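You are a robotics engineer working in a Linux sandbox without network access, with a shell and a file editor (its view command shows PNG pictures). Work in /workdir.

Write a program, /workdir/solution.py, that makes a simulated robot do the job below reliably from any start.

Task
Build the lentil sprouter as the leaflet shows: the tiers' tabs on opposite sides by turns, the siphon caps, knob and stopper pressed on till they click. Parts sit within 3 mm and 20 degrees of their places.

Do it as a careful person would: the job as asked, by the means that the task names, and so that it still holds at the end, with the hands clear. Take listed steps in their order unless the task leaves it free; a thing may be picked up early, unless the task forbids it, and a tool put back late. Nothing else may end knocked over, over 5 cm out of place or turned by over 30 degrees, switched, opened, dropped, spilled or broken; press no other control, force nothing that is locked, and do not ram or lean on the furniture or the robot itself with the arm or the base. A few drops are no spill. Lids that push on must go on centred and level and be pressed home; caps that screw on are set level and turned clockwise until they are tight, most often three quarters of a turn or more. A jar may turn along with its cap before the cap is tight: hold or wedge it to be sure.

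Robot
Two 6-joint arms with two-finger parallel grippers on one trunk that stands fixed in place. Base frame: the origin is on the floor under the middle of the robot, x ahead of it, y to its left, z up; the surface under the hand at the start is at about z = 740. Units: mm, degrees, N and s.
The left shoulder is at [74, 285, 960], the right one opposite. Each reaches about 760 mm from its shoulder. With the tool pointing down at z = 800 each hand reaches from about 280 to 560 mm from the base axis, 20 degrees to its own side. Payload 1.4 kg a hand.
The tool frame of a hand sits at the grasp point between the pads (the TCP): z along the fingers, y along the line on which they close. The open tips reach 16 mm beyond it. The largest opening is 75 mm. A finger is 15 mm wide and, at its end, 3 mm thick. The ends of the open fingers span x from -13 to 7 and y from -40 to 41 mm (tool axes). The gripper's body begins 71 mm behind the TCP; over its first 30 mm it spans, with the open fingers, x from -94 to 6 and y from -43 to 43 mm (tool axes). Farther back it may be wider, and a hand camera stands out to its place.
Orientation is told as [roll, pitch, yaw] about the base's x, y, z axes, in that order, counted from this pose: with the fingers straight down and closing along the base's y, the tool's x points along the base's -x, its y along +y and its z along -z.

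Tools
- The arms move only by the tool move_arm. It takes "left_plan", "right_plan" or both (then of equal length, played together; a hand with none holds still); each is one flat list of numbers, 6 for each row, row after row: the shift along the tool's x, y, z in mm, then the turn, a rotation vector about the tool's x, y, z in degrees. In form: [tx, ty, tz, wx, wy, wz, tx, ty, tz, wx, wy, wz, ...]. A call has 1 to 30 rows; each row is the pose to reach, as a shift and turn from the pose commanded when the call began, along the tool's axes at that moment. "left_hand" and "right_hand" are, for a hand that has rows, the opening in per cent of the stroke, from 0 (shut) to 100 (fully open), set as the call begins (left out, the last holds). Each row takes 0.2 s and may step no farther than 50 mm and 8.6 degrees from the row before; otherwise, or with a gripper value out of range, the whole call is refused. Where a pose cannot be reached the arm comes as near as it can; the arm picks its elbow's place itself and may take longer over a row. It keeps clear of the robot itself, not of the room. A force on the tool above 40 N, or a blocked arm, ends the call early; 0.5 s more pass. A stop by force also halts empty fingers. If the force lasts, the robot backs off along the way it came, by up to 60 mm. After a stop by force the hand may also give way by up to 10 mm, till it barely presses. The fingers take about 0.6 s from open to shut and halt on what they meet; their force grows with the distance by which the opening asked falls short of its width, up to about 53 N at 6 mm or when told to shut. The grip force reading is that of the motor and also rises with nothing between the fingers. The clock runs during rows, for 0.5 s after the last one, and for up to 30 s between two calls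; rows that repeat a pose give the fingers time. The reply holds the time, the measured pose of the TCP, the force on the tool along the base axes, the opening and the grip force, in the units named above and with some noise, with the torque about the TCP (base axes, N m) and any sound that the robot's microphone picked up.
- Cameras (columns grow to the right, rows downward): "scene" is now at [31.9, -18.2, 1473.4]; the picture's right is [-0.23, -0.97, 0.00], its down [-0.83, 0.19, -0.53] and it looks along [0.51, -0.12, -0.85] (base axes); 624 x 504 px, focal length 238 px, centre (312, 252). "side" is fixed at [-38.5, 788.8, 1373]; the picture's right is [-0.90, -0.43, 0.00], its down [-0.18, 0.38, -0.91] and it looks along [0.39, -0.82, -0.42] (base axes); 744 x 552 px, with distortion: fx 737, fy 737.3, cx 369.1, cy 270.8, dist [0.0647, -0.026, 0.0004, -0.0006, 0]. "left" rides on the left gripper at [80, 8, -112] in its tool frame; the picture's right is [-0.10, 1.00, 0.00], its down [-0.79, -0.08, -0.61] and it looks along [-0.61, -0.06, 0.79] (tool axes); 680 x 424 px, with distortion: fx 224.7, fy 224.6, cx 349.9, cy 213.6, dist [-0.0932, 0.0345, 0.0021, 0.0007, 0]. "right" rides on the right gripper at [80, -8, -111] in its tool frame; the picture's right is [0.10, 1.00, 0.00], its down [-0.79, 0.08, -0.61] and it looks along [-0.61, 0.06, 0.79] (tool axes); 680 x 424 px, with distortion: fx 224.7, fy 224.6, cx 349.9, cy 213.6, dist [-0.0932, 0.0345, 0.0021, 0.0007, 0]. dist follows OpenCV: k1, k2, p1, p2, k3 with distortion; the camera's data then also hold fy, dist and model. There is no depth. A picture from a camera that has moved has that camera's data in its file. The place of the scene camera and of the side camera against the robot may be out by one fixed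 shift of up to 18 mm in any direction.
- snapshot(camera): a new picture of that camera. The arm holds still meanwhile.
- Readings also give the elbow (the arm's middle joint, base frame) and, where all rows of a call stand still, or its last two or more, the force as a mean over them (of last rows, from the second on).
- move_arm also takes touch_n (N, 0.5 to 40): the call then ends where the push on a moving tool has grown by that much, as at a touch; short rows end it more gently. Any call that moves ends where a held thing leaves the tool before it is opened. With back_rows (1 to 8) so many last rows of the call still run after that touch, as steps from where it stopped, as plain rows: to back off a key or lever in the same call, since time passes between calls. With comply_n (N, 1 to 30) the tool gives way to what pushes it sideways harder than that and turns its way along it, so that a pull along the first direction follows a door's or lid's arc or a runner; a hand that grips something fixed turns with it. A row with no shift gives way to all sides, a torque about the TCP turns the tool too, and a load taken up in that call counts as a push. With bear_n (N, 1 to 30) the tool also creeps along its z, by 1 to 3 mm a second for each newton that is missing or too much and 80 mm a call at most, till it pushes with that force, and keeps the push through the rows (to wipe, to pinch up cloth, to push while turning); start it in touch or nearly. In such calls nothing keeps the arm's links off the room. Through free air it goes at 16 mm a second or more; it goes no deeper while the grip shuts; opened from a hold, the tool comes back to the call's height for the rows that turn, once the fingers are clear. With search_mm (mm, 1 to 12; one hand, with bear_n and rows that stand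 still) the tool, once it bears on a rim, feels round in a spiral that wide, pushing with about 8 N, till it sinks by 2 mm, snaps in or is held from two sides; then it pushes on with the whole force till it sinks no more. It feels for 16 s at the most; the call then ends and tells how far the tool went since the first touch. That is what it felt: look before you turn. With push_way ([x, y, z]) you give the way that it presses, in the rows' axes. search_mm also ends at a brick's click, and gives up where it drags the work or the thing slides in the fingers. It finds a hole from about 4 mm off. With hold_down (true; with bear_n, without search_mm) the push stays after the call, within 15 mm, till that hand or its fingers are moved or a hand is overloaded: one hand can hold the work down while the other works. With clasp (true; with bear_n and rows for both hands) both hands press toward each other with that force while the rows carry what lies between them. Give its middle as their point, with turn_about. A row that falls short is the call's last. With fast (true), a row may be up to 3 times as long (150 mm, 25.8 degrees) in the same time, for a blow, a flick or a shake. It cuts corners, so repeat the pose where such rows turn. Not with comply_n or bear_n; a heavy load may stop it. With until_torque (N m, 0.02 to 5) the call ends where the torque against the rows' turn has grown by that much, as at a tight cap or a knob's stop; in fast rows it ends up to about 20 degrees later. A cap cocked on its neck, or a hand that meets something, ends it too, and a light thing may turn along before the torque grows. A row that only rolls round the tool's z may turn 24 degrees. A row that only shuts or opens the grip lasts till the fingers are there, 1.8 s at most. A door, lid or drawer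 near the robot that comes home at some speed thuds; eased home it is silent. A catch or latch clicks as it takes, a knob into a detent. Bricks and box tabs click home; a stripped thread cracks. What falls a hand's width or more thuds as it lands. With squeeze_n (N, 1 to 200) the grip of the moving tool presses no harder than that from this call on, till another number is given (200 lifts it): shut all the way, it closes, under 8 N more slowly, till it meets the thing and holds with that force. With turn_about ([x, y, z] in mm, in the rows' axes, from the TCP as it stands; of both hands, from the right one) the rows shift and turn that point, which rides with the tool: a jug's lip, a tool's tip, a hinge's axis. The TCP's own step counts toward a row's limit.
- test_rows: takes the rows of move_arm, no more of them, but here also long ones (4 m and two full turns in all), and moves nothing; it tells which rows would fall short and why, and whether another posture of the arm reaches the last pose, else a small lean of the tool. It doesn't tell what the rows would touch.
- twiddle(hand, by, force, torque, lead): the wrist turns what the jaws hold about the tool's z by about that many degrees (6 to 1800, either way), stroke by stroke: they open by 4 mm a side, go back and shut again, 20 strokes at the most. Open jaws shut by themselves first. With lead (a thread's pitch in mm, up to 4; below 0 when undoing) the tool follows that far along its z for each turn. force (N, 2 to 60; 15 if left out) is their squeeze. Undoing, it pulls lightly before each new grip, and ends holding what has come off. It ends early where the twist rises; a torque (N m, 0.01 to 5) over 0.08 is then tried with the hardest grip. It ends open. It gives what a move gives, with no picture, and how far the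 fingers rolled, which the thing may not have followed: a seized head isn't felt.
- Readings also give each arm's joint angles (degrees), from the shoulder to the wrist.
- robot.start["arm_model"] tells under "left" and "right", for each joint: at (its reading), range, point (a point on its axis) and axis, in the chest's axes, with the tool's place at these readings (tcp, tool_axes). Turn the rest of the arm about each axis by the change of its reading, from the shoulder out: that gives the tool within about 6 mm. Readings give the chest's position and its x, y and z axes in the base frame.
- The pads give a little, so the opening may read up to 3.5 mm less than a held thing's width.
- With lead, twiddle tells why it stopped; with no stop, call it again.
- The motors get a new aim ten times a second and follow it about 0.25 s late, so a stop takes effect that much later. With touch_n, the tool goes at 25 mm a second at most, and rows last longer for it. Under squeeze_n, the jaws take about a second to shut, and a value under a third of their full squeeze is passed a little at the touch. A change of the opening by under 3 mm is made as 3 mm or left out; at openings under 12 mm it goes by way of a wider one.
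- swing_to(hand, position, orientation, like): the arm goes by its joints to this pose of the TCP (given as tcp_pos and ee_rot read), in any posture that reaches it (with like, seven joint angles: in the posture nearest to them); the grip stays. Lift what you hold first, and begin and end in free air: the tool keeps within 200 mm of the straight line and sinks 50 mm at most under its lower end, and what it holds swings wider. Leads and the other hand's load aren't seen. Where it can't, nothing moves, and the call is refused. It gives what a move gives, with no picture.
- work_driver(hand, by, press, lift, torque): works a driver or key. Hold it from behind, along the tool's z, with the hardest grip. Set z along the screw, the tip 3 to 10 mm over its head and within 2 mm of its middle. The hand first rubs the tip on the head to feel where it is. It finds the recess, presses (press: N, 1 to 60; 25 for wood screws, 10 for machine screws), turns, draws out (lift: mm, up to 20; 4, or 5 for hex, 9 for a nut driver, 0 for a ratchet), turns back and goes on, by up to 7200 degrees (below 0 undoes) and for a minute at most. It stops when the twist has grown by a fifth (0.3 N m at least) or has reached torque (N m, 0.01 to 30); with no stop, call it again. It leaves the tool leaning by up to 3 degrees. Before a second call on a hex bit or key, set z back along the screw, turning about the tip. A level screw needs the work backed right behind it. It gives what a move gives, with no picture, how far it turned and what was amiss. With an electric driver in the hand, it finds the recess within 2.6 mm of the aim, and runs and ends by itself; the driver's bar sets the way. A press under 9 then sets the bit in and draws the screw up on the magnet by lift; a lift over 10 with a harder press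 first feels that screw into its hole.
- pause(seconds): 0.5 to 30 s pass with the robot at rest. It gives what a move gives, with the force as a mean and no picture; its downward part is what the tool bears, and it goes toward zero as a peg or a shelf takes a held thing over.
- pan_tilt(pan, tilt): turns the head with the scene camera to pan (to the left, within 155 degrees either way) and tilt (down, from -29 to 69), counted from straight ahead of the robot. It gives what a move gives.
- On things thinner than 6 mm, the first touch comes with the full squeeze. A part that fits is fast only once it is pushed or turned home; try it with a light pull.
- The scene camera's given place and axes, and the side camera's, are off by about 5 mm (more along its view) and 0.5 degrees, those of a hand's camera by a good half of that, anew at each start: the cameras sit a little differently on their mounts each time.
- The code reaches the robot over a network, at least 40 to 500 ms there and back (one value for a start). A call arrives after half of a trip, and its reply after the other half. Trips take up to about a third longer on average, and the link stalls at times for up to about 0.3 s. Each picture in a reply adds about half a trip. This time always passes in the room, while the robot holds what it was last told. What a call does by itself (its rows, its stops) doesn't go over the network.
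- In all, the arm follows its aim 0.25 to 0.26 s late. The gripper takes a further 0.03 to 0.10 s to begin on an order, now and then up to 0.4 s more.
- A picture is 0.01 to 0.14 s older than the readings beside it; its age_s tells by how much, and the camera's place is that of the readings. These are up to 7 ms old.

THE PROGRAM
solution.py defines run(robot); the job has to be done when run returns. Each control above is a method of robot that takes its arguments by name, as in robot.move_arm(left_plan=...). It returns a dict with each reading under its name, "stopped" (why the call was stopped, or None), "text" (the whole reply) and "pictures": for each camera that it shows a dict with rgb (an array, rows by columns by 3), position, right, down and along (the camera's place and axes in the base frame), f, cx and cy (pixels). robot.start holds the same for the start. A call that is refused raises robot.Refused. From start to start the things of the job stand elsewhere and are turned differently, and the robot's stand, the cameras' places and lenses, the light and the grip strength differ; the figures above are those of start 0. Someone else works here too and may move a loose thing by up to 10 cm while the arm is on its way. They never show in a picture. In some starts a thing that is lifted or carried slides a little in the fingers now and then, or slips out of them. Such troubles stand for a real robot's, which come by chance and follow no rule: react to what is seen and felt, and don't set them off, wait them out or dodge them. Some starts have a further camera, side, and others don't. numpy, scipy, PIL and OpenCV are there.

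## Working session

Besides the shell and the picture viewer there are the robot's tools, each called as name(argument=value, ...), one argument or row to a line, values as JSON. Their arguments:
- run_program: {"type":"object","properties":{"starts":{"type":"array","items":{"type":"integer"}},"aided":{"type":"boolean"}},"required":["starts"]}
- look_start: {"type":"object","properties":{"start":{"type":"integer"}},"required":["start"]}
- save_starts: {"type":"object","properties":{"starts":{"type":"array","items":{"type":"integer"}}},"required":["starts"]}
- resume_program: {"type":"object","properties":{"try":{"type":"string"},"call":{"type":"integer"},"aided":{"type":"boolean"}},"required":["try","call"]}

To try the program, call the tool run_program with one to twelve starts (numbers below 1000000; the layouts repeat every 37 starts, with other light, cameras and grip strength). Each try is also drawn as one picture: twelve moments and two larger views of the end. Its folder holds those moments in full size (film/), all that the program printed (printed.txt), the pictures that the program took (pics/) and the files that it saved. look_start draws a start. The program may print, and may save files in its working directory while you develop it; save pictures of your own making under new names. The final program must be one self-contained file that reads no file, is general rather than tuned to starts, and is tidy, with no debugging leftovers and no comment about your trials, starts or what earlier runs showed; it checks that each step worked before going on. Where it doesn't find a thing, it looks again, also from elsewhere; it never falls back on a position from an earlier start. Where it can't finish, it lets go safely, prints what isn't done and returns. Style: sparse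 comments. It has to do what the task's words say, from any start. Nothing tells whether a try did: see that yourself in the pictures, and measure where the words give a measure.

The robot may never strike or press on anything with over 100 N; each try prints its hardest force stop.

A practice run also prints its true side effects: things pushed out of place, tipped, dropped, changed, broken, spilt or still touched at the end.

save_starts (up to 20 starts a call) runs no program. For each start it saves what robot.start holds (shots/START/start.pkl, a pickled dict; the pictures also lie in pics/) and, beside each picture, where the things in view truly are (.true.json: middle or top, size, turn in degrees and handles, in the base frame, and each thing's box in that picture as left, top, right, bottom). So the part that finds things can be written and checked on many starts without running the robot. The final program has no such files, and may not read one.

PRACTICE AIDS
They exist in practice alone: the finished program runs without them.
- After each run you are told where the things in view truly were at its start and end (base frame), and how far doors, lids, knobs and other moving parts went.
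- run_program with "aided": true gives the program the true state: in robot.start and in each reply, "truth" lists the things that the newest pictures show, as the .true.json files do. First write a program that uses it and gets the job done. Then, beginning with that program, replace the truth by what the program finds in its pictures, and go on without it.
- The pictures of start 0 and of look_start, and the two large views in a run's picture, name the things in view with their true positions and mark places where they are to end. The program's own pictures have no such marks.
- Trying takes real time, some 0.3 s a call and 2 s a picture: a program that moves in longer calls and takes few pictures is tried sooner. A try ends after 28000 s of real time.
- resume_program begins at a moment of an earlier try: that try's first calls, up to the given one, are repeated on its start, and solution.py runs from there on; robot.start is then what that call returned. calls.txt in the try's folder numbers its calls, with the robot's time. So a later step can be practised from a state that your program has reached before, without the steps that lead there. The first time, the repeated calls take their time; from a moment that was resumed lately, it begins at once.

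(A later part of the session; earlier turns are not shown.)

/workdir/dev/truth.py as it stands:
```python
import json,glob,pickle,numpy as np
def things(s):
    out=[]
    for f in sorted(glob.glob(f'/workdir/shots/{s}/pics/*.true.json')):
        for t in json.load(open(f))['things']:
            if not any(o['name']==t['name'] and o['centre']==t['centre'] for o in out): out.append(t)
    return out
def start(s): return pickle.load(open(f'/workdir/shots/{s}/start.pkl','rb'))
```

View /workdir/dev/sheet0.png

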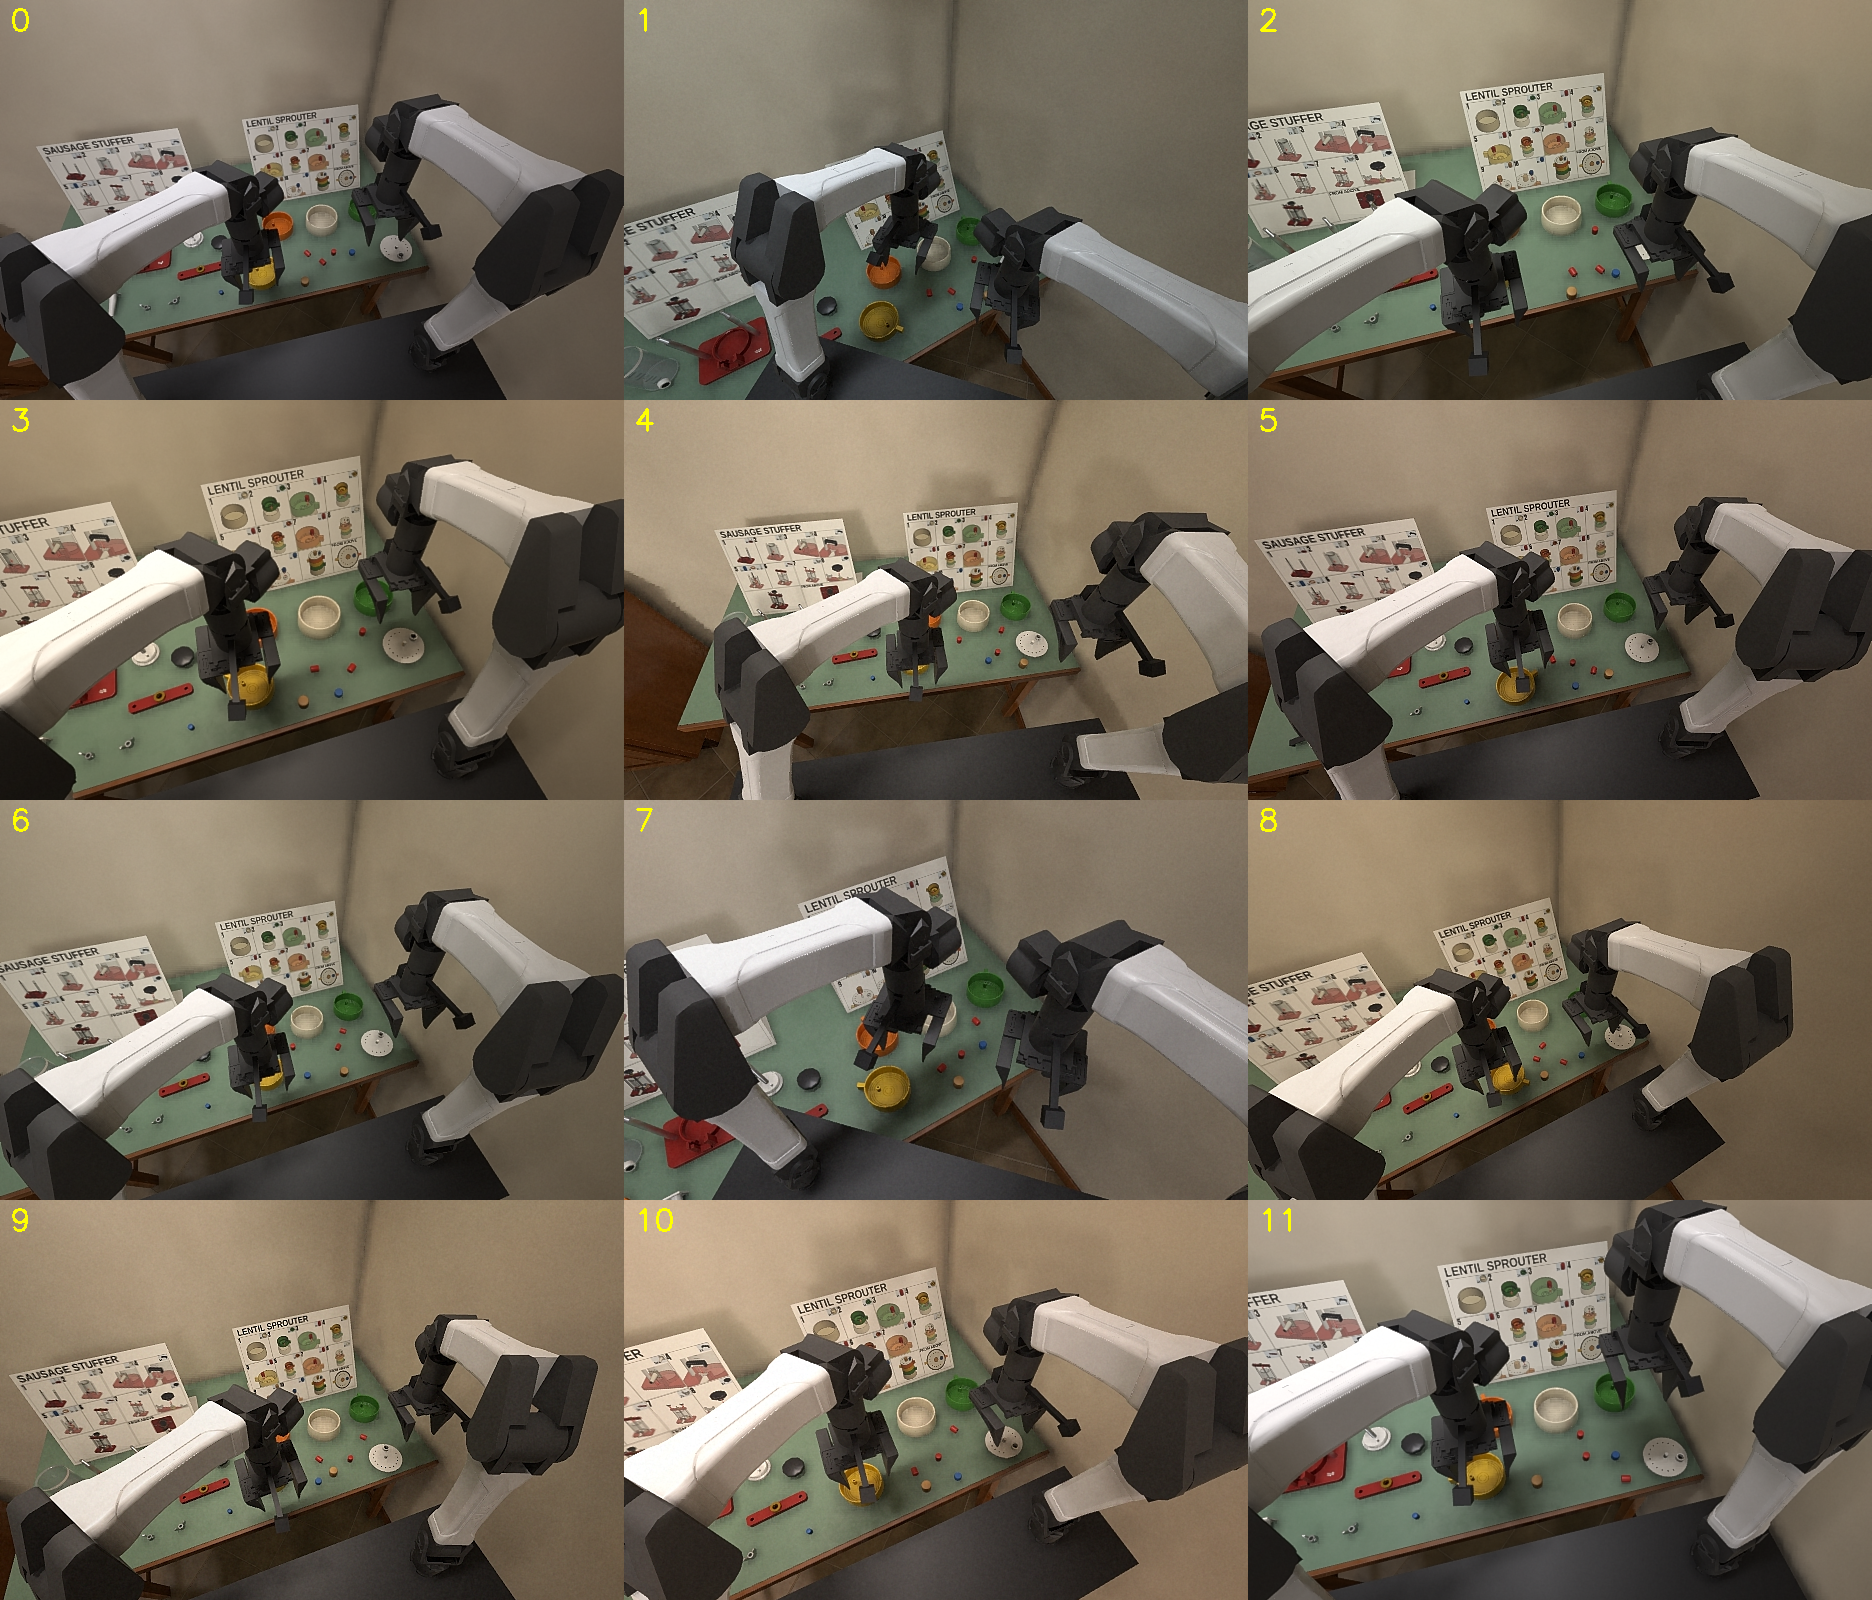

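```bash
cd /workdir/dev; python3 -c "
from truth import *
for s in range(40):
    T=things(s); d=start(s)
    def g(n): return [t for t in T if n in t['name']]
    def f(n): return ' '.join('(%d,%d|%d%s)'%(t['centre'][0],t['centre'][1],t['yaw'],'' if t['tilt']<2 else ' T%d'%t['tilt']) for t in g(n))
    print(s,'S' if 'side' in d['pictures'] else '-','B',f('bowl'),'G',f('green'),'Y',f('yellow'),'O',f('orange'),'L',f('sprouter lid'),'K',f('knob'),'S',f('stopper'),'C',f('siphon'),'V',f('vent'), 'z',set(t['foot_top_z'][0] for t in T))
for s in range(40):
    print(s,[(t['centre'],t['size'],t['yaw'],t['tilt']) for t in things(s) if t['name']=='leaflet'])
"
```

```text
0 S B (579,-189|-89) G (611,-360|-9) Y (421,60|37) O (596,-20|43) L (411,-418|179) K (353,-78|-6) S (425,-259|23) C (459,-108|-150 T89) (442,-198|-67) (413,-152|29 T89) V (378,188|-89) z {740.0}
1 S B (543,176|-44) G (687,77|36) Y (266,249|-96) O (433,318|51) L (577,-106|67) K (437,-30|-25) S (377,46|62) C (400,149|26 T89) (564,37|-45) (424,82|67 T89) V  z {740.0}
2 S B (649,-189|-89) G (682,-360|-9) Y (497,58|58) O (675,-11|6) L (507,-381|-69) K (400,-151|-168) S (428,-279|11) C (463,-172|-164 T89) (582,-272|-109) (453,-244|-149 T89) V (449,188|-89) z {740.0}
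3 S B (508,-189|-89) G (540,-360|-9) Y (367,39|49) O (533,-13|29) L (366,-381|-69) K (287,-79|59) S (285,-168|62) C (368,-132|-97 T89) (341,-223|-52 T89) (436,-291|-102) V (307,188|-89) z {740.0}
4 S B (614,-224|-89) G (646,-396|-9) Y (459,23|89) O (647,-47|22) L (470,-406|-57) K (393,-347|-128) S (421,-235|-110) C (521,-154|-52) (451,-275|-95) (545,-318|149 T89) V (413,153|-89) z {740.0}
5 S B (508,-189|-89) G (540,-360|-9) Y (322,30|-65) O (535,-17|11) L (366,-381|-69) K (297,-242|-26) S (282,-133|-68) C (387,-86|9 T89) (322,-203|152 T89) (361,-145|-108) V (307,188|-89) z {740.0}
6 S B (579,-189|-89) G (611,-360|-9) Y (430,4|59) O (606,-17|11) L (425,-395|-48) K (353,-241|76) S (378,-126|-161) C (451,-260|-44 T89) (500,-112|-78) (510,-303|45 T89) V (378,188|-89) z {740.0}
7 S B (543,176|-44) G (686,61|10) Y (294,239|101) O (440,317|56) L (592,-120|-26) K (363,66|-16) S (488,29|-84) C (394,118|-26 T89) (446,77|-37) (565,62|52 T89) V  z {740.0}
8 S B (570,-209|-118) G (546,-402|-20) Y (373,-39|-136) O (593,-6|48) L (345,-451|-25) K (332,-139|114) S (341,-286|150) C (404,-144|-137 T89) (350,-221|-144 T89) (443,-187|112 T89) V (343,153|-89) z {740.0}
9 S B (579,-260|-89) G (611,-431|-9) Y (454,-25|27) O (606,-75|30) L (387,-407|-29) K (393,-220|179) S (378,-163|91) C (457,-195|-152 T89) (422,-294|-72) (490,-375|-140 T89) V (378,117|-89) z {740.0}
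10 S B (508,-189|-89) G (540,-360|-9) Y (373,36|41) O (535,-17|11) L (328,-393|-152) K (292,-126|167) S (282,-216|-148) C (348,-115|-3 T89) (360,-194|-66) (429,-278|-156 T89) V (307,188|-89) z {740.0}
11 S B (508,-118|-89) G (540,-290|-9) Y (366,108|86) O (535,54|11) L (317,-355|-113) K (323,-28|-125) S (346,-232|-160) C (363,-161|-107) (427,-164|-117) (283,-239|76 T89) V (307,259|-89) z {740.0}
12 S B (543,-154|-89) G (573,-371|-135) Y (408,74|83) O (571,19|11) L (379,-341|65) K (354,-186|-43) S (467,-240|-35) C (376,-112|-170 T89) (422,-87|-130 T89) (392,-211|-73) V (343,224|-89) z {740.0}
13 S B (543,176|-44) G (687,77|36) Y (278,247|115) O (439,300|87) L (578,-61|-24) K (387,10|-121) S (341,97|21) C (395,142|33 T89) (487,74|-39) (567,48|-147 T89) V  z {740.0}
14 S B (508,-259|-89) G (542,-438|-5) Y (364,-37|66) O (535,-87|11) L (318,-477|47) K (342,-185|-9) S (323,-256|-150) C (414,-141|17 T89) (366,-338|-108) (295,-306|122 T89) V (307,118|-89) z {740.0}
15 S B (579,-259|-89) G (611,-431|-9) Y (488,-16|42) O (606,-87|11) L (437,-452|-69) K (367,-276|129) S (412,-236|154) C (440,-172|14 T89) (519,-177|-97) (430,-284|-15 T89) V (378,118|-89) z {740.0}
16 S B (543,-224|-89) G (570,-478|-132) Y (410,-5|67) O (571,-52|11) L (401,-416|-69) K (326,-238|-15) S (353,-310|21) C (453,-146|-78) (399,-225|-95) (470,-338|59 T89) V (343,153|-89) z {731.0, 740.0}
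17 S B (597,-163|-113) G (669,-373|-40) Y (442,98|65) O (606,54|11) L (416,-316|138) K (369,-132|142) S (347,-211|96) C (438,-60|157 T89) (425,-112|-99) (523,-275|-21 T89) V (378,259|-89) z {731.0, 740.0}
18 S B (529,-211|-114) G (552,-420|131) Y (368,43|64) O (535,-17|11) L (344,-378|64) K (290,-211|174) S (285,-115|67) C (372,-255|178 T89) (398,-173|-60) (440,-149|-122 T89) V (307,188|-89) z {740.0}
19 S B (543,-224|-89) G (576,-396|-9) Y (400,13|61) O (571,-52|11) L (365,-431|23) K (314,-116|-124) S (384,-272|60) C (422,-145|104 T89) (414,-201|-87) (455,-306|-44 T89) V (343,153|-89) z {740.0}
20 S B (508,-260|-89) G (540,-431|-9) Y (376,-43|54) O (535,-88|11) L (359,-485|133) K (326,-207|-62) S (319,-263|-37) C (432,-173|138 T89) (405,-222|-101) (369,-314|-85 T89) V (307,117|-89) z {740.0}
21 S B (576,-261|-106) G (611,-431|-9) Y (430,-61|72) O (661,-8|-134) L (400,-403|143) K (367,-180|149) S (356,-230|-43) C (518,-126|179 T89) (468,-230|-99) (451,-310|-147 T89) V (378,117|-89) z {740.0}
22 S B (600,-147|-66) G (634,-358|158) Y (435,99|40) O (606,54|11) L (438,-300|-60) K (382,-29|-117) S (422,-181|-142) C (470,-170|-129 T89) (444,-96|-83) (557,-281|21 T89) V (378,259|-89) z {740.0}
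23 S B (608,-152|-107) G (646,-325|-9) Y (472,93|39) O (646,40|14) L (467,-385|-66) K (431,-192|-104) S (463,-120|-18) C (491,-243|-34 T89) (486,-179|-92) (416,-270|-82 T89) V (413,224|-89) z {740.0}
24 S B (508,-189|-89) G (540,-360|-9) Y (354,61|-124) O (524,-2|27) L (340,-382|137) K (328,-206|-33) S (273,-320|156) C (424,-74|136 T89) (370,-155|-113) (427,-289|99 T89) V (307,188|-89) z {731.0, 740.0}
25 S B (500,-234|-115) G (468,-442|-126) Y (327,32|49) O (468,-29|56) L (294,-392|-138) K (262,-239|126) S (310,-191|-125) C (370,-158|-167 T89) (341,-224|-88) (393,-287|-39 T89) V (272,153|-89) z {740.0}
26 S B (543,176|-44) G (687,77|36) Y (256,244|137) O (454,314|83) L (578,-61|-24) K (417,32|-51) S (472,6|-80) C (390,155|140 T89) (426,212|102 T89) (533,57|-146 T89) V  z {740.0}
27 S B (579,-260|-89) G (611,-431|-9) Y (464,-33|37) O (635,-50|31) L (425,-483|-38) K (342,-137|170) S (349,-289|-159) C (415,-192|-104) (429,-285|-115) (475,-392|161 T89) V (378,117|-89) z {740.0}
28 S B (508,-118|-89) G (540,-290|-9) Y (382,132|40) O (536,68|18) L (333,-366|171) K (310,-162|175) S (352,-234|55) C (447,-5|-111) (381,-162|-70) (411,-224|-152 T89) V (307,259|-89) z {731.0, 740.0}
29 S B (507,-263|-112) G (540,-431|-9) Y (379,-12|-144) O (535,-88|11) L (360,-513|-32) K (299,-120|-76) S (317,-406|-108) C (359,-143|-128 T89) (371,-302|70 T89) (449,-356|71 T89) V  z {731.0, 740.0}
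30 S B (508,-118|-89) G (540,-290|-9) Y (353,117|82) O (526,65|33) L (372,-372|-19) K (357,-55|-125) S (332,-151|170) C (430,-11|-70 T89) (409,-215|-91) (346,-203|-87) V (307,259|-89) z {740.0}
31 S B (579,-189|-89) G (611,-360|-9) Y (420,13|72) O (606,-17|11) L (435,-408|-129) K (419,-259|-42) S (395,-204|-118) C (507,-92|124 T89) (432,-174|-93) (375,-160|-7 T89) V (378,188|-89) z {731.0, 740.0}
32 S B (508,-118|-89) G (561,-355|141) Y (366,122|36) O (535,54|11) L (336,-306|62) K (285,-107|-26) S (277,-229|-43) C (352,-18|-94) (344,-83|107 T89) (326,-155|-139 T89) V (307,259|-89) z {740.0}
33 S B (508,-189|-89) G (543,-364|-17) Y (355,50|38) O (546,47|41) L (356,-405|36) K (300,-160|127) S (351,-252|117) C (413,-78|-93) (372,-182|-81) (409,-259|-43 T89) V (307,188|-89) z {740.0}
34 S B (499,-109|-80) G (540,-289|-9) Y (358,132|57) O (533,66|11) L (364,-361|145) K (320,-10|119) S (273,9|122) C (375,-184|103 T89) (390,-5|-46 T89) (288,-82|-145 T89) V (307,259|-89) z {731.0, 740.0}
35 S B (648,-192|-102) G (682,-360|-9) Y (496,26|45) O (677,-17|11) L (499,-420|-58) K (447,-158|30) S (552,-328|-123) C (561,-76|-52 T89) (500,-121|-113) (537,-143|60 T89) V (449,188|-89) z {740.0}
36 S B (538,161|-20) G (687,77|36) Y (279,231|107) O (444,313|72) L (577,-61|-20) K (366,71|167) S (497,48|112) C (411,170|8 T89) (423,50|73 T89) (559,38|-68 T89) V  z {740.0}
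37 S B (579,-189|-89) G (611,-360|-9) Y (421,60|37) O (596,-20|43) L (411,-418|179) K (353,-78|-6) S (425,-259|23) C (459,-108|-150 T89) (442,-198|-67) (413,-152|29 T89) V (378,188|-89) z {740.0}
38 S B (543,176|-44) G (687,77|36) Y (266,249|-96) O (433,318|51) L (577,-106|67) K (437,-30|-25) S (377,46|62) C (400,149|26 T89) (564,37|-45) (424,82|67 T89) V  z {740.0}
39 S B (649,-189|-89) G (682,-360|-9) Y (497,58|58) O (675,-11|6) L (507,-381|-69) K (400,-151|-168) S (428,-279|11) C (463,-172|-164 T89) (582,-272|-109) (453,-244|-149 T89) V (449,188|-89) z {740.0}
0 []
1 [([716.0, 354.0, 873.0], [420.0, 193.0, 265.0], -44.0, 0)]
2 []
3 []
4 []
5 []
6 []
7 []
8 []
9 []
10 []
11 []
12 []
13 []
14 []
15 []
16 []
17 []
18 []
19 []
20 []
21 []
22 []
23 []
24 []
25 []
26 [([716.0, 354.0, 873.0], [420.0, 193.0, 265.0], -44.0, 0)]
27 []
28 []
29 []
30 []
31 []
32 []
33 []
34 []
35 []
36 [([716.0, 354.0, 873.0], [420.0, 193.0, 265.0], -44.0, 0)]
37 []
38 [([716.0, 354.0, 873.0], [420.0, 193.0, 265.0], -44.0, 0)]
39 []
```

```bash
cd /workdir/dev; python3 -c "
from truth import *
import cv2
ims=[]
for s in [0,2,3,5,8,10,11,14,25]:
    im=start(s)['pictures']['side']['rgb'][:,:,::-1].copy()
    print(im.shape,start(s)['pictures']['side']['f'],start(s)['pictures']['scene']['f'],start(s)['pictures']['left']['f'],start(s)['pictures']['left']['rgb'].shape,start(s)['pictures']['scene']['rgb'].shape)
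    im=cv2.resize(im,(660,490))
    cv2.putText(im,str(s),(10,30),0,1,(0,255,255),2)
    ims.append(im)
cv2.imwrite('side.png',np.vstack([np.hstack(ims[i:i+3]) for i in range(0,9,3)]))
im=start(11)['pictures']['scene']['rgb'][:,:,::-1]
cv2.imwrite('lf.png',cv2.resize(im[30:200,180:390],None,fx=6,fy=6,interpolation=cv2.INTER_CUBIC))
"
```

```text
(552, 744, 3) 737.0 238.0 224.7 (424, 680, 3) (504, 624, 3)
(552, 744, 3) 703.5 317.7 224.7 (424, 680, 3) (504, 624, 3)
(552, 744, 3) 691.6 309.2 224.7 (424, 680, 3) (504, 624, 3)
(552, 744, 3) 667.5 249.1 224.7 (424, 680, 3) (504, 624, 3)
(552, 744, 3) 686.3 237.0 224.7 (424, 680, 3) (504, 624, 3)
(552, 744, 3) 715.1 277.5 224.7 (424, 680, 3) (504, 624, 3)
(552, 744, 3) 730.3 316.0 224.7 (424, 680, 3) (504, 624, 3)
(552, 744, 3) 705.3 310.1 224.7 (424, 680, 3) (504, 624, 3)
(552, 744, 3) 718.3 247.2 224.7 (424, 680, 3) (504, 624, 3)
```

View /workdir/dev/side.png

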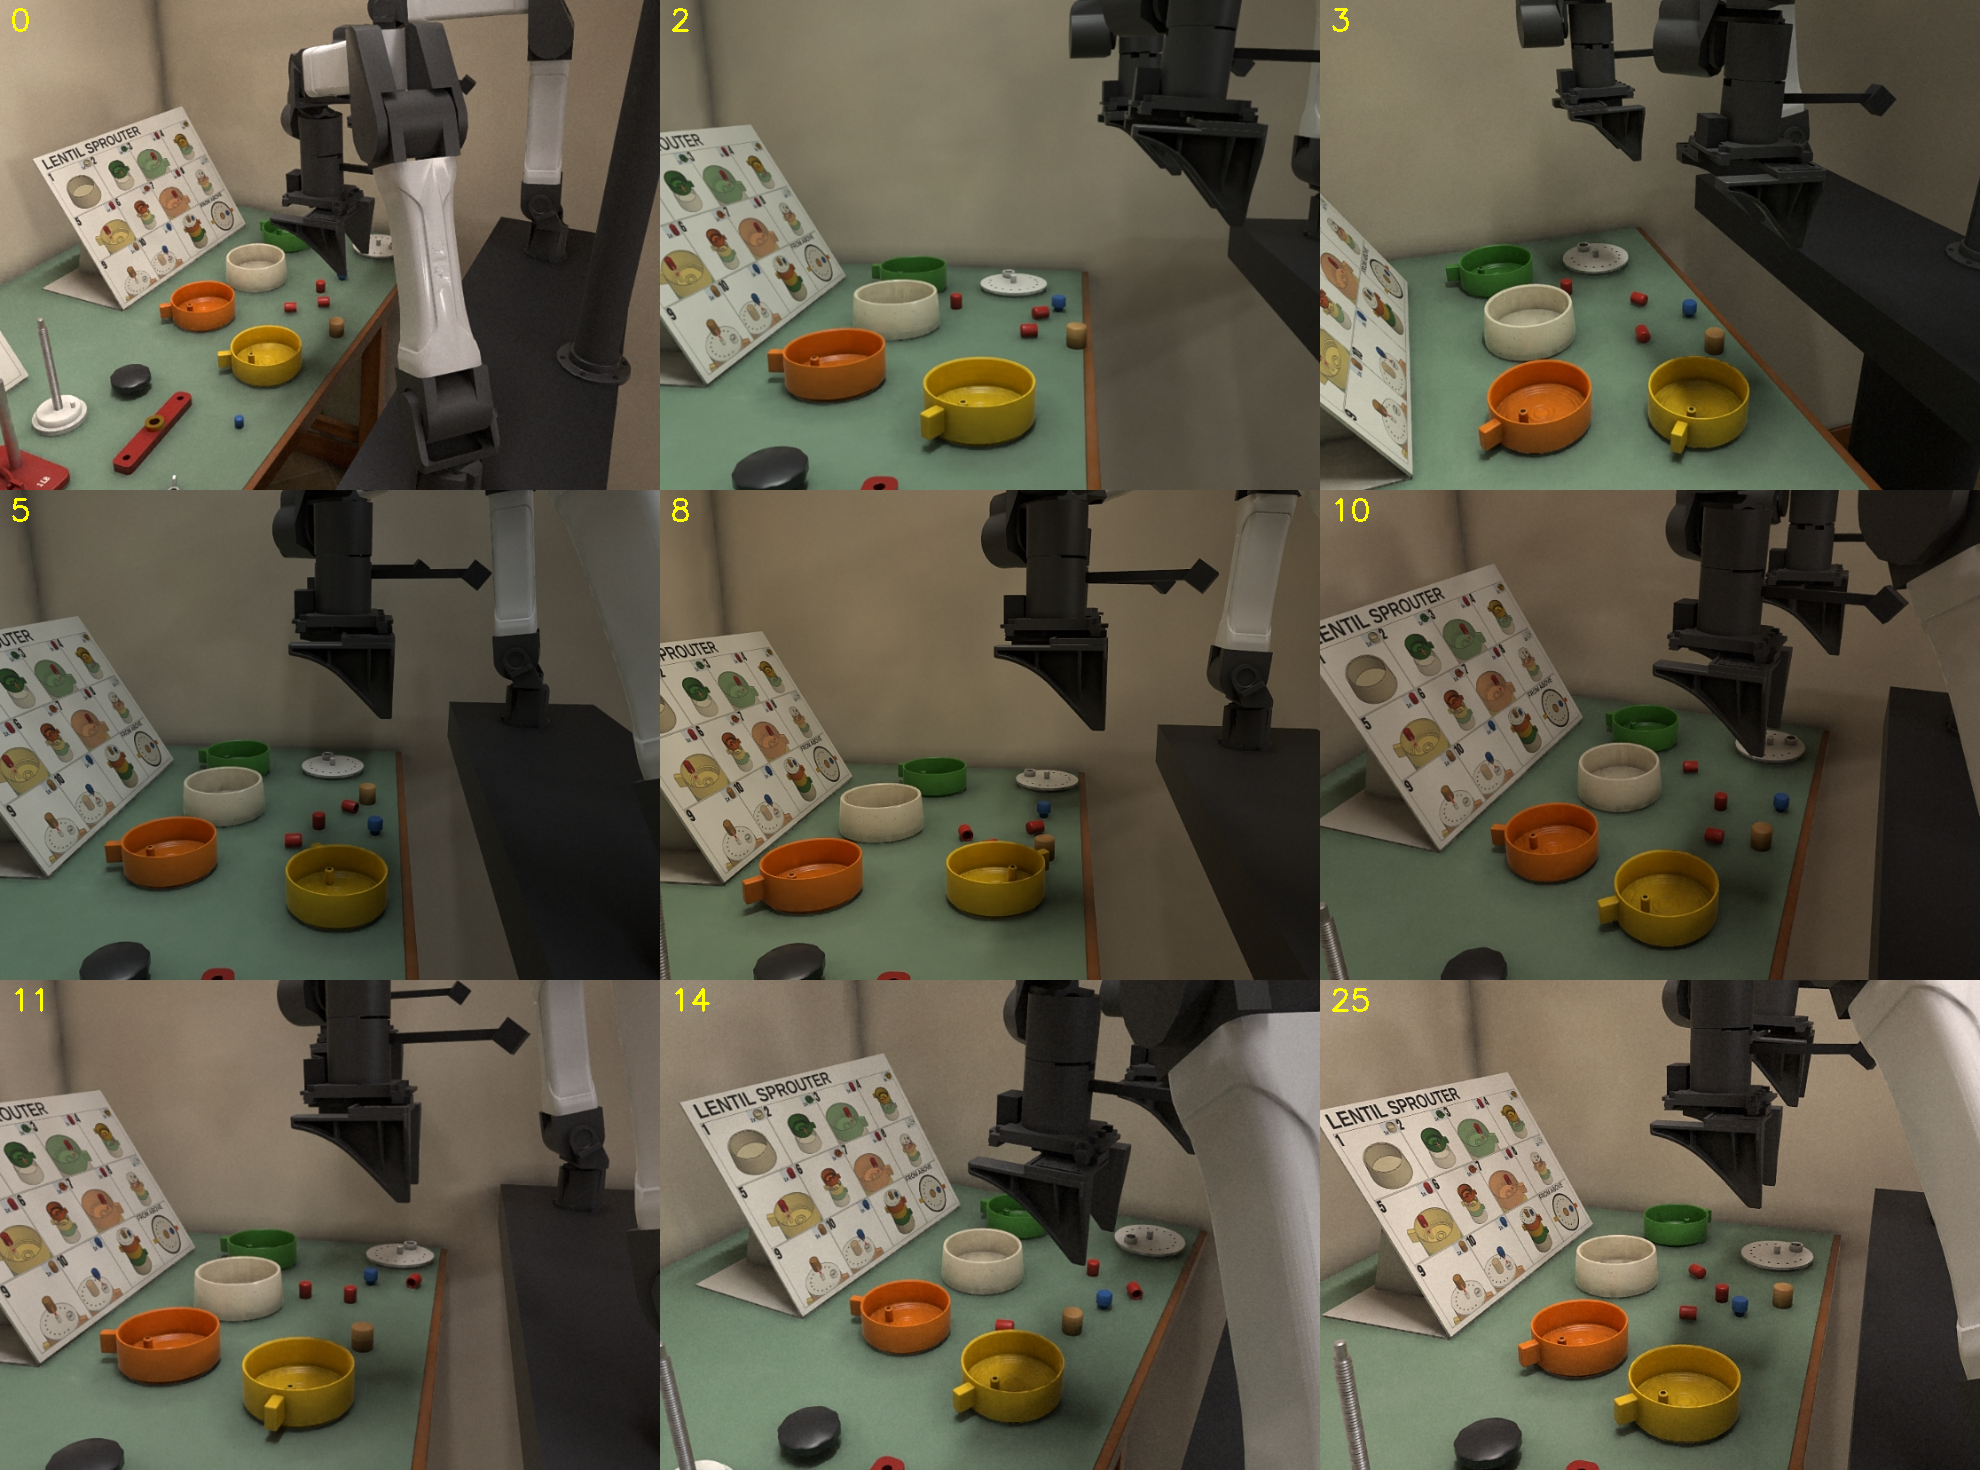

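```bash
cd /workdir; cat > dev/base0.py <<'E'
import numpy as np, cv2, json, pickle
from scipy.spatial.transform import Rotation as Rot
R0=np.diag([-1.,1,-1])
def rpy(r): return Rot.from_euler('xyz',r,degrees=True).as_matrix()@R0
def to_rpy(R): return Rot.from_matrix(R@R0).as_euler('xyz',degrees=True)
class B:
    def __init__(s,robot):
        s.r=robot; s.last=robot.start
    def pose(s,h): return np.array(s.last[h+'_tcp_pos'],float), rpy(s.last[h+'_ee_rot'])
    def go(s,h,p,R,step=30,ang=6,**kw):
        p0,Rc=s.pose(h)
        d=Rc.T@(np.array(p,float)-p0); w=Rot.from_matrix(Rc.T@R).as_rotvec(degrees=True)
        n=int(max(1,np.ceil(np.linalg.norm(d)/step),np.ceil(np.linalg.norm(w)/ang)))
        n=min(n,30)
        rows=[float(x) for i in range(1,n+1) for x in np.r_[d,w]*i/n]
        s.last=s.r.move_arm(**{h+'_plan':rows},**kw)
        q,Q=s.pose(h)
        print('go',h,np.round(p,1),np.round(to_rpy(R),1),'->',q,s.last[h+'_ee_rot'],s.last[h+'_contact_force'],s.last[h+'_joint angles'],s.last['stopped'],list(s.last.get('pictures',{})))
        return s.last
E
cat dev/base0.py > solution.py; cat >> solution.py <<'E'
def run(robot):
    b=B(robot)
    print([x for x in dir(robot) if not x.startswith('_')])
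    print({k:v for k,v in robot.start.items() if k=='truth'})
    h='right'
    r=b.go(h,[480,-190,980],rpy([0,-20,0])); print(r['text']); print(r.keys())
    r=robot.snapshot(camera='right'); print(r['text']); print(r.keys())
    for y in (-60,-190,-320):
      for x,z in ((640,940),(590,870)):
        b.go(h,[x,y,z],rpy([0,-22,0]))
        robot.snapshot(camera='right')
    b.go(h,[500,-190,900],rpy([0,0,0]))
    robot.snapshot(camera='right')
    for p in ([490,-190,830],[500,-360,830],[340,-380,810],[340,-220,800],[290,-168,800],[290,-80,800]):
        b.go(h,p,rpy([0,0,0]))
        robot.snapshot(camera='right')
    print(robot.test_rows(right_plan=[-400,0,0,0,0,0]))
E
```

```text
(no output)
```

run_program(
  starts=[3],
  aided=true,
)

```text
start 3: the program ran to its end; ended at 20 s after 29 calls; force stops 0; side effects: none; picture: runs/004_start3/film.png
truly, at the start (base frame, mm): sprouter catch bowl middle [508.0, -189.0, 765.0], turned -89.0 degrees; green sprouting tier middle [540.0, -360.0, 761.0], turned -9.0 degrees; yellow sprouting tier middle [367.0, 39.0, 761.0], turned 49.0 degrees; orange sprouting tier middle [533.0, -13.0, 761.0], turned 29.0 degrees; sprouter lid middle [366.0, -381.0, 752.0], turned -69.0 degrees; siphon cap middle [368.0, -132.0, 749.0], turned -97.0 degrees; siphon cap middle [341.0, -223.0, 749.0], turned -52.0 degrees; siphon cap middle [436.0, -291.0, 751.0], turned -102.0 degrees; wooden lid knob middle [287.0, -79.0, 754.0], turned 59.0 degrees; filler stopper middle [285.0, -168.0, 752.0], turned 62.0 degrees; vent cap middle [307.0, 188.0, 748.0], turned -89.0 degrees; stuffer crosshead middle [402.0, 250.0, 751.0], turned -85.0 degrees; hand wheel middle [497.0, 186.0, 752.0], turned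 -89.0 degrees; wing nut middle [310.0, 328.0, 750.0], turned -59.0 degrees; stuffer piston middle [541.0, 282.0, 822.0], turned -149.0 degrees; wing nut middle [309.0, 413.0, 750.0], turned -119.0 degrees
truly, at the end (base frame, mm): sprouter catch bowl middle [508.0, -189.0, 765.0], turned -89.0 degrees; green sprouting tier middle [540.0, -360.0, 761.0], turned -9.0 degrees; yellow sprouting tier middle [367.0, 39.0, 761.0], turned 49.0 degrees; orange sprouting tier middle [533.0, -13.0, 761.0], turned 29.0 degrees; sprouter lid middle [366.0, -381.0, 752.0], turned -69.0 degrees; siphon cap middle [368.0, -132.0, 749.0], turned -97.0 degrees; siphon cap middle [341.0, -223.0, 749.0], turned -52.0 degrees; siphon cap middle [436.0, -291.0, 751.0], turned -102.0 degrees; wooden lid knob middle [287.0, -79.0, 754.0], turned 59.0 degrees; filler stopper middle [285.0, -168.0, 752.0], turned 62.0 degrees; vent cap middle [307.0, 188.0, 748.0], turned -89.0 degrees; stuffer crosshead middle [402.0, 250.0, 751.0], turned -85.0 degrees; hand wheel middle [497.0, 186.0, 752.0], turned -89.0 degrees; wing nut middle [310.0, 328.0, 750.0], turned -59.0 degrees; stuffer piston middle [541.0, 282.0, 822.0], turned -149.0 degrees; wing nut middle [309.0, 413.0, 750.0], turned -119.0 degrees
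fall short': 'row 1 (row 1: joint 4 at its end (1 is at the shoulder); short by 186.0 mm and 0.0 degrees; no clear posture reaches the last pose from here)', 'truth': [{'name': 'sprouter catch bowl', 'centre': [508.0, -189.0, 765.0], 'size': [120.0, 120.0, 50.0], 'yaw': -89.0, 'tilt': 0, 'foot_top_z': [740.0, 790.0]}, {'name': 'green sprouting tier', 'centre': [540.0, -360.0, 761.0], 'size': [130.0, 110.0, 42.0], 'yaw': -9.0, 'tilt': 0, 'foot_top_z': [740.0, 782.0]}, {'name': 'yellow sprouting tier', 'centre': [367.0, 39.0, 761.0], 'size': [130.0, 110.0, 42.0], 'yaw': 49.0, 'tilt': 0, 'foot_top_z': [740.0, 782.0]}, {'name': 'orange sprouting tier', 'centre': [533.0, -13.0, 761.0], 'size': [130.0, 110.0, 42.0], 'yaw': 29.0, 'tilt': 0, 'foot_top_z': [740.0, 782.0]}, {'name': 'sprouter lid', 'centre': [366.0, -381.0, 752.0], 'size': [110.0, 110.0, 24.0], 'yaw': -69.0, 'tilt': 0, 'foot_top_z': [740.0, 764.0]}, {'name': 'siphon cap', 'centre': [368.0, -132.0, 749.0], 'size': [18.0, 18.0, 22.0], 'yaw': -97.0, 'tilt': 89, 'foot_top_z': [740.0, 758.0]}, {'name': 'siphon cap', 'centre': [341.0, -223.0, 749.0], 'size': [18.0, 18.0, 22.0], 'yaw': -52.0, 'tilt': 89, 'foot_top_z': [740.0, 758.0]}, {'name': 'siphon cap', 'centre': [436.0, -291.0, 751.0], 'size': [18.0, 18.0, 22.0], 'yaw': -102.0, 'tilt': 0, 'foot_top_z': [740.0, 762.0]}, {'name': 'wooden lid knob', 'centre': [287.0, -79.0, 754.0], 'size': [26.0, 26.0, 28.0], 'yaw': 59.0, 'tilt': 0, 'foot_top_z': [740.0, 768.0]}, {'name': 'filler stopper', 'centre': [285.0, -168.0, 752.0], 'size': [21.0, 21.0, 23.0], 'yaw': 62.0, 'tilt': 0, 'foot_top_z': [740.0, 763.0]}, {'name': 'vent cap', 'centre': [307.0, 188.0, 748.0], 'size': [13.0, 13.0, 16.0], 'yaw': -89.0, 'tilt': 0, 'foot_top_z': [740.0, 756.0]}, {'name': 'stuffer crosshead',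 'centre': [402.0, 250.0, 751.0], 'size': [152.0, 28.0, 22.0], 'yaw': -85.0, 'tilt': 0, 'foot_top_z': [740.0, 762.0]}, {'name': 'hand wheel', 'centre': [497.0, 186.0, 752.0], 'size': [58.0, 58.0, 25.0], 'yaw': -89.0, 'tilt': 0, 'foot_top_z': [740.0, 765.0]}, {'name': 'wing nut', 'centre': [310.0, 328.0, 750.0], 'size': [36.0, 17.0, 20.0], 'yaw': -59.0, 'tilt': 0, 'foot_top_z': [740.0, 760.0]}, {'name': 'stuffer piston', 'centre': [541.0, 282.0, 822.0], 'size': [70.0, 70.0, 164.0], 'yaw': -149.0, 'tilt': 0, 'foot_top_z': [740.0, 904.0]}, {'name': 'wing nut', 'centre': [309.0, 413.0, 750.0], 'size': [36.0, 17.0, 20.0], 'yaw': -119.0, 'tilt': 0, 'foot_top_z': [740.0, 760.0]}], 'pictures': {}}
```

```bash
cd /workdir/runs/004_start3; ls . pics film; cut -c1-420 printed.txt | head -70; cat calls.txt | cut -c1-200 | head
```

```text
.:
calls.txt
film
film.png
pics
printed.txt
solution.py

film:
00_0s.png
01_0s.png
02_5s.png
03_5s.png
04_5s.png
05_11s.png
06_11s.png
07_16s.png
08_16s.png
09_16s.png
10_20s.png
11_20s.png

pics:
000_left.json
000_left.png
000_right.json
000_right.png
000_scene.json
000_scene.png
000_side.json
000_side.png
002_right.json
002_right.png
004_right.json
004_right.png
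006_right.json
006_right.png
009_right.json
009_right.png
011_right.json
011_right.png
013_right.json
013_right.png
015_right.json
015_right.png
018_right.json
018_right.png
020_right.json
020_right.png
022_right.json
022_right.png
024_right.json
024_right.png
027_right.json
027_right.png
029_right.json
029_right.png
031_right.json
031_right.png
['Refused', 'start']
{'truth': [{'name': 'sprouter catch bowl', 'centre': [508.0, -189.0, 765.0], 'size': [120.0, 120.0, 50.0], 'yaw': -89.0, 'tilt': 0, 'foot_top_z': [740.0, 790.0]}, {'name': 'green sprouting tier', 'centre': [540.0, -360.0, 761.0], 'size': [130.0, 110.0, 42.0], 'yaw': -9.0, 'tilt': 0, 'foot_top_z': [740.0, 782.0]}, {'name': 'yellow sprouting tier', 'centre': [367.0, 39.0, 761.0], 'size': [130.0, 110.0, 42.0], 'yaw': 49
go right [ 480 -190  980] [  0. -20.   0.] -> [ 478.8 -189.2  980.5] [0.2, -19.8, 0.2] [-0.3, 0.4, 0.7] [15.2, 27.9, 0.0, 69.3, 63.6, 94.8, 14.2] None []
time_s: 1.8
left_tcp_pos: [273.2, 24.0, 965.2]
left_ee_rot: [-0.1, -0.3, -0.2]
left_contact_force: [0.1, -0.4, -0.5]
left_wrist_torque: [0.01, -0.01, 0.01]
left_finger_gap: 75.0
left_gripper_force: 0.0
left_joint angles: [47.1, 23.2, 0.0, 79.9, 76.6, 90.2, 46.9]
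left_elbow: [144.0, 209.0, 1203.0]
right_tcp_pos: [478.8, -189.2, 980.5]
right_ee_rot: [0.2, -19.8, 0.2]
right_contact_force: [-0.3, 0.4, 0.7]
right_wrist_torque: [-0.03, -0.01, 0.03]
right_finger_gap: 75.0
right_gripper_force: 0.1
right_joint angles: [15.2, 27.9, 0.0, 69.3, 63.6, 94.8, 14.2]
right_elbow: [198.9, -262.0, 1193.0]
right joints allow a turn about the tool's z of: [100.0, -130.0]
chest position: [-0.0, 0.1, 960.1]
chest axes: [[1.0, 0.0, 0.0], [0.0, 1.0, 0.0], [0.0, 0.0, 1.0]]
head pan, tilt: [-17.1, 60.1]
dict_keys(['stopped', 'text', 'time_s', 'left_tcp_pos', 'left_ee_rot', 'left_contact_force', 'left_wrist_torque', 'left_finger_gap', 'left_gripper_force', 'left_joint angles', 'left_elbow', 'right_tcp_pos', 'right_ee_rot', 'right_contact_force', 'right_wrist_torque', 'right_finger_gap', 'right_gripper_force', 'right_joint angles', 'right_elbow', "right joints allow a turn about the tool's z of", 'chest position', 'ch
taken
dict_keys(['stopped', 'text', 'taken', 'truth', 'pictures'])
go right [640 -60 940] [  0. -22.   0.] -> [ 551.1 -133.9  959.2] [0.0, -20.7, 0.1] [-0.7, -0.3, 0.3] [19.3, 61.1, 0.0, 16.2, 83.1, 96.7, 18.1] None []
go right [590 -60 870] [  0. -22.   0.] -> [ 557.6 -118.6  945.5] [0.2, -21.7, -0.1] [-1.9, -0.6, 0.9] [20.7, 62.9, 0.0, 16.2, 80.4, 97.3, 19.5] None []
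go right [ 640 -190  940] [  0. -22.   0.] -> [ 559.4 -120.6  944.7] [0.3, -21.8, -0.3] [-1.0, 0.1, -0.5] [20.5, 63.3, 0.0, 15.5, 80.5, 97.3, 19.4] None []
go right [ 590 -190  870] [  0. -22.   0.] -> [ 588.1 -193.7  868.9] [-0.6, -21.5, 0.1] [2.6, 0.6, -0.3] [12.0, 56.8, 0.0, 45.9, 56.3, 95.0, 11.1] None []
go right [ 640 -320  940] [  0. -22.   0.] -> [ 614.7 -249.6  903.5] [-0.2, -23.3, -0.4] [-1.3, -0.8, -0.1] [5.5, 67.1, 0.0, 18.4, 71.3, 92.5, 5.4] None []
go right [ 590 -320  870] [  0. -22.   0.] -> [ 582.5 -319.5  863.5] [0.1, -19.4, 0.3] [1.9, -0.7, -0.3] [-2.2, 53.7, 0.0, 52.6, 54.3, 89.1, -2.4] None []
go right [ 500 -190  900] [0. 0. 0.] -> [ 503.  -190.3  900.1] [0.2, -1.7, 0.3] [-2.0, -0.4, -1.0] [12.8, 57.8, 0.0, 36.7, 83.9, 90.2, 12.4] None []
go right [ 490 -190  830] [0. 0. 0.] -> [ 488.1 -190.3  829.7] [-0.3, 0.5, 0.2] [2.5, 1.3, -0.2] [13.1, 55.6, 0.0, 57.1, 67.8, 90.2, 12.9] None []
go right [ 500 -360  830] [0. 0. 0.] -> [ 500.1 -361.2  830.2] [-0.6, -0.3, -0.2] [-2.3, 0.4, 1.0] [-7.0, 55.4, 0.0, 57.4, 66.9, 90.5, -6.8] None []
go right [ 340 -380  810] [0. 0. 0.] -> [ 338.8 -379.5  809.9] [0.3, 0.4, -0.1] [1.6, -0.9, -0.8] [-13.9, 24.9, 0.0, 115.2, 40.3, 89.8, -13.8] None []
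go right [ 340 -220  800] [0. 0. 0.] -> [ 339.3 -217.9  802.8] [0.6, -0.1, 0.4] [-1.0, 0.1, 0.2] [14.0, 25.6, 0.0, 116.2, 38.0, 89.4, 13.6] None []
go right [ 290 -168  800] [0. 0. 0.] -> [ 289.  -166.8  800.4] [0.3, 0.2, 0.1] [-0.4, -0.4, -0.4] [25.8, 21.0, 0.0, 124.0, 35.1, 89.6, 25.7] None []
go right [290 -80 800] [0. 0. 0.] -> [292.4 -90.7 799.5] [0.1, 0.0, -0.1] [-0.5, -0.1, 0.4] [37.1, 28.4, 0.0, 112.6, 38.9, 89.9, 37.2] None []
{'stopped': None, 'text': 'right hand would fall short: row 1 (row 1: joint 4 at its end (1 is at the shoulder); short by 186.0 mm and 0.0 degrees; no clear posture reaches the last pose from here)', 'right hand would fall short': 'row 1 (row 1: joint 4 at its end (1 is at the shoulder); short by 186.0 mm and 0.0 degrees; no clear posture reaches the last pose from here)', 'truth': [{'name': 'sprouter catch bowl', 'c
1 1.8 s move_arm
2 1.8 s snapshot
3 3.3 s move_arm
4 3.4 s snapshot
5 4.3 s move_arm
6 4.4 s snapshot
7 5.2 s move_arm
8 5.2 s snapshot
9 6.6 s move_arm
10 6.6 s snapshot
```

View /workdir/runs/004_start3/film.png

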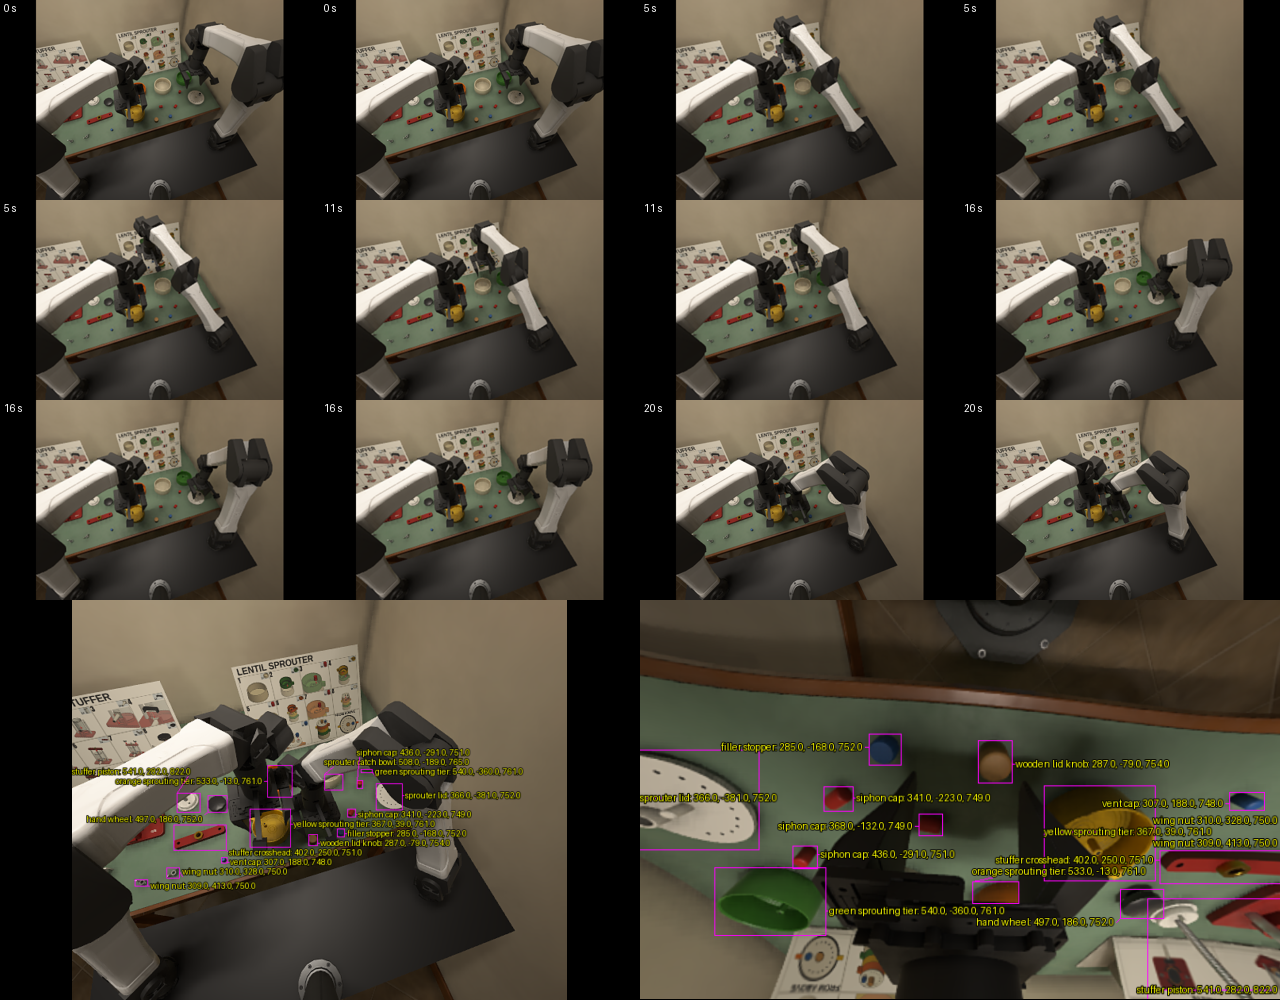

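```bash
cd /workdir/dev; cat > sheet.py <<'E'
import sys,cv2,numpy as np
# sheet.py out cols scale rot files...
out,cols,sc,rot=sys.argv[1],int(sys.argv[2]),float(sys.argv[3]),int(sys.argv[4])
ims=[]
for f in sys.argv[5:]:
    im=cv2.imread(f)
    if rot: im=im[::-1,::-1].copy()
    im=cv2.resize(im,None,fx=sc,fy=sc,interpolation=cv2.INTER_CUBIC if sc>1 else cv2.INTER_AREA)
    cv2.putText(im,f.split('/')[-1][:-4],(5,18),0,0.55,(0,255,255),1)
    ims.append(im)
H=max(i.shape[0] for i in ims);W=max(i.shape[1] for i in ims)
ims=[cv2.copyMakeBorder(i,0,H-i.shape[0],0,W-i.shape[1],0) for i in ims]
while len(ims)%cols: ims.append(ims[0]*0)
cv2.imwrite(out,np.vstack([np.hstack(ims[i:i+cols]) for i in range(0,len(ims),cols)]))
E
P=../runs/004_start3/pics; python3 sheet.py a.png 3 1 1 $P/0{02,06,11,15,18,20,22,24,27}_right.png
```

```text
(no output)
```

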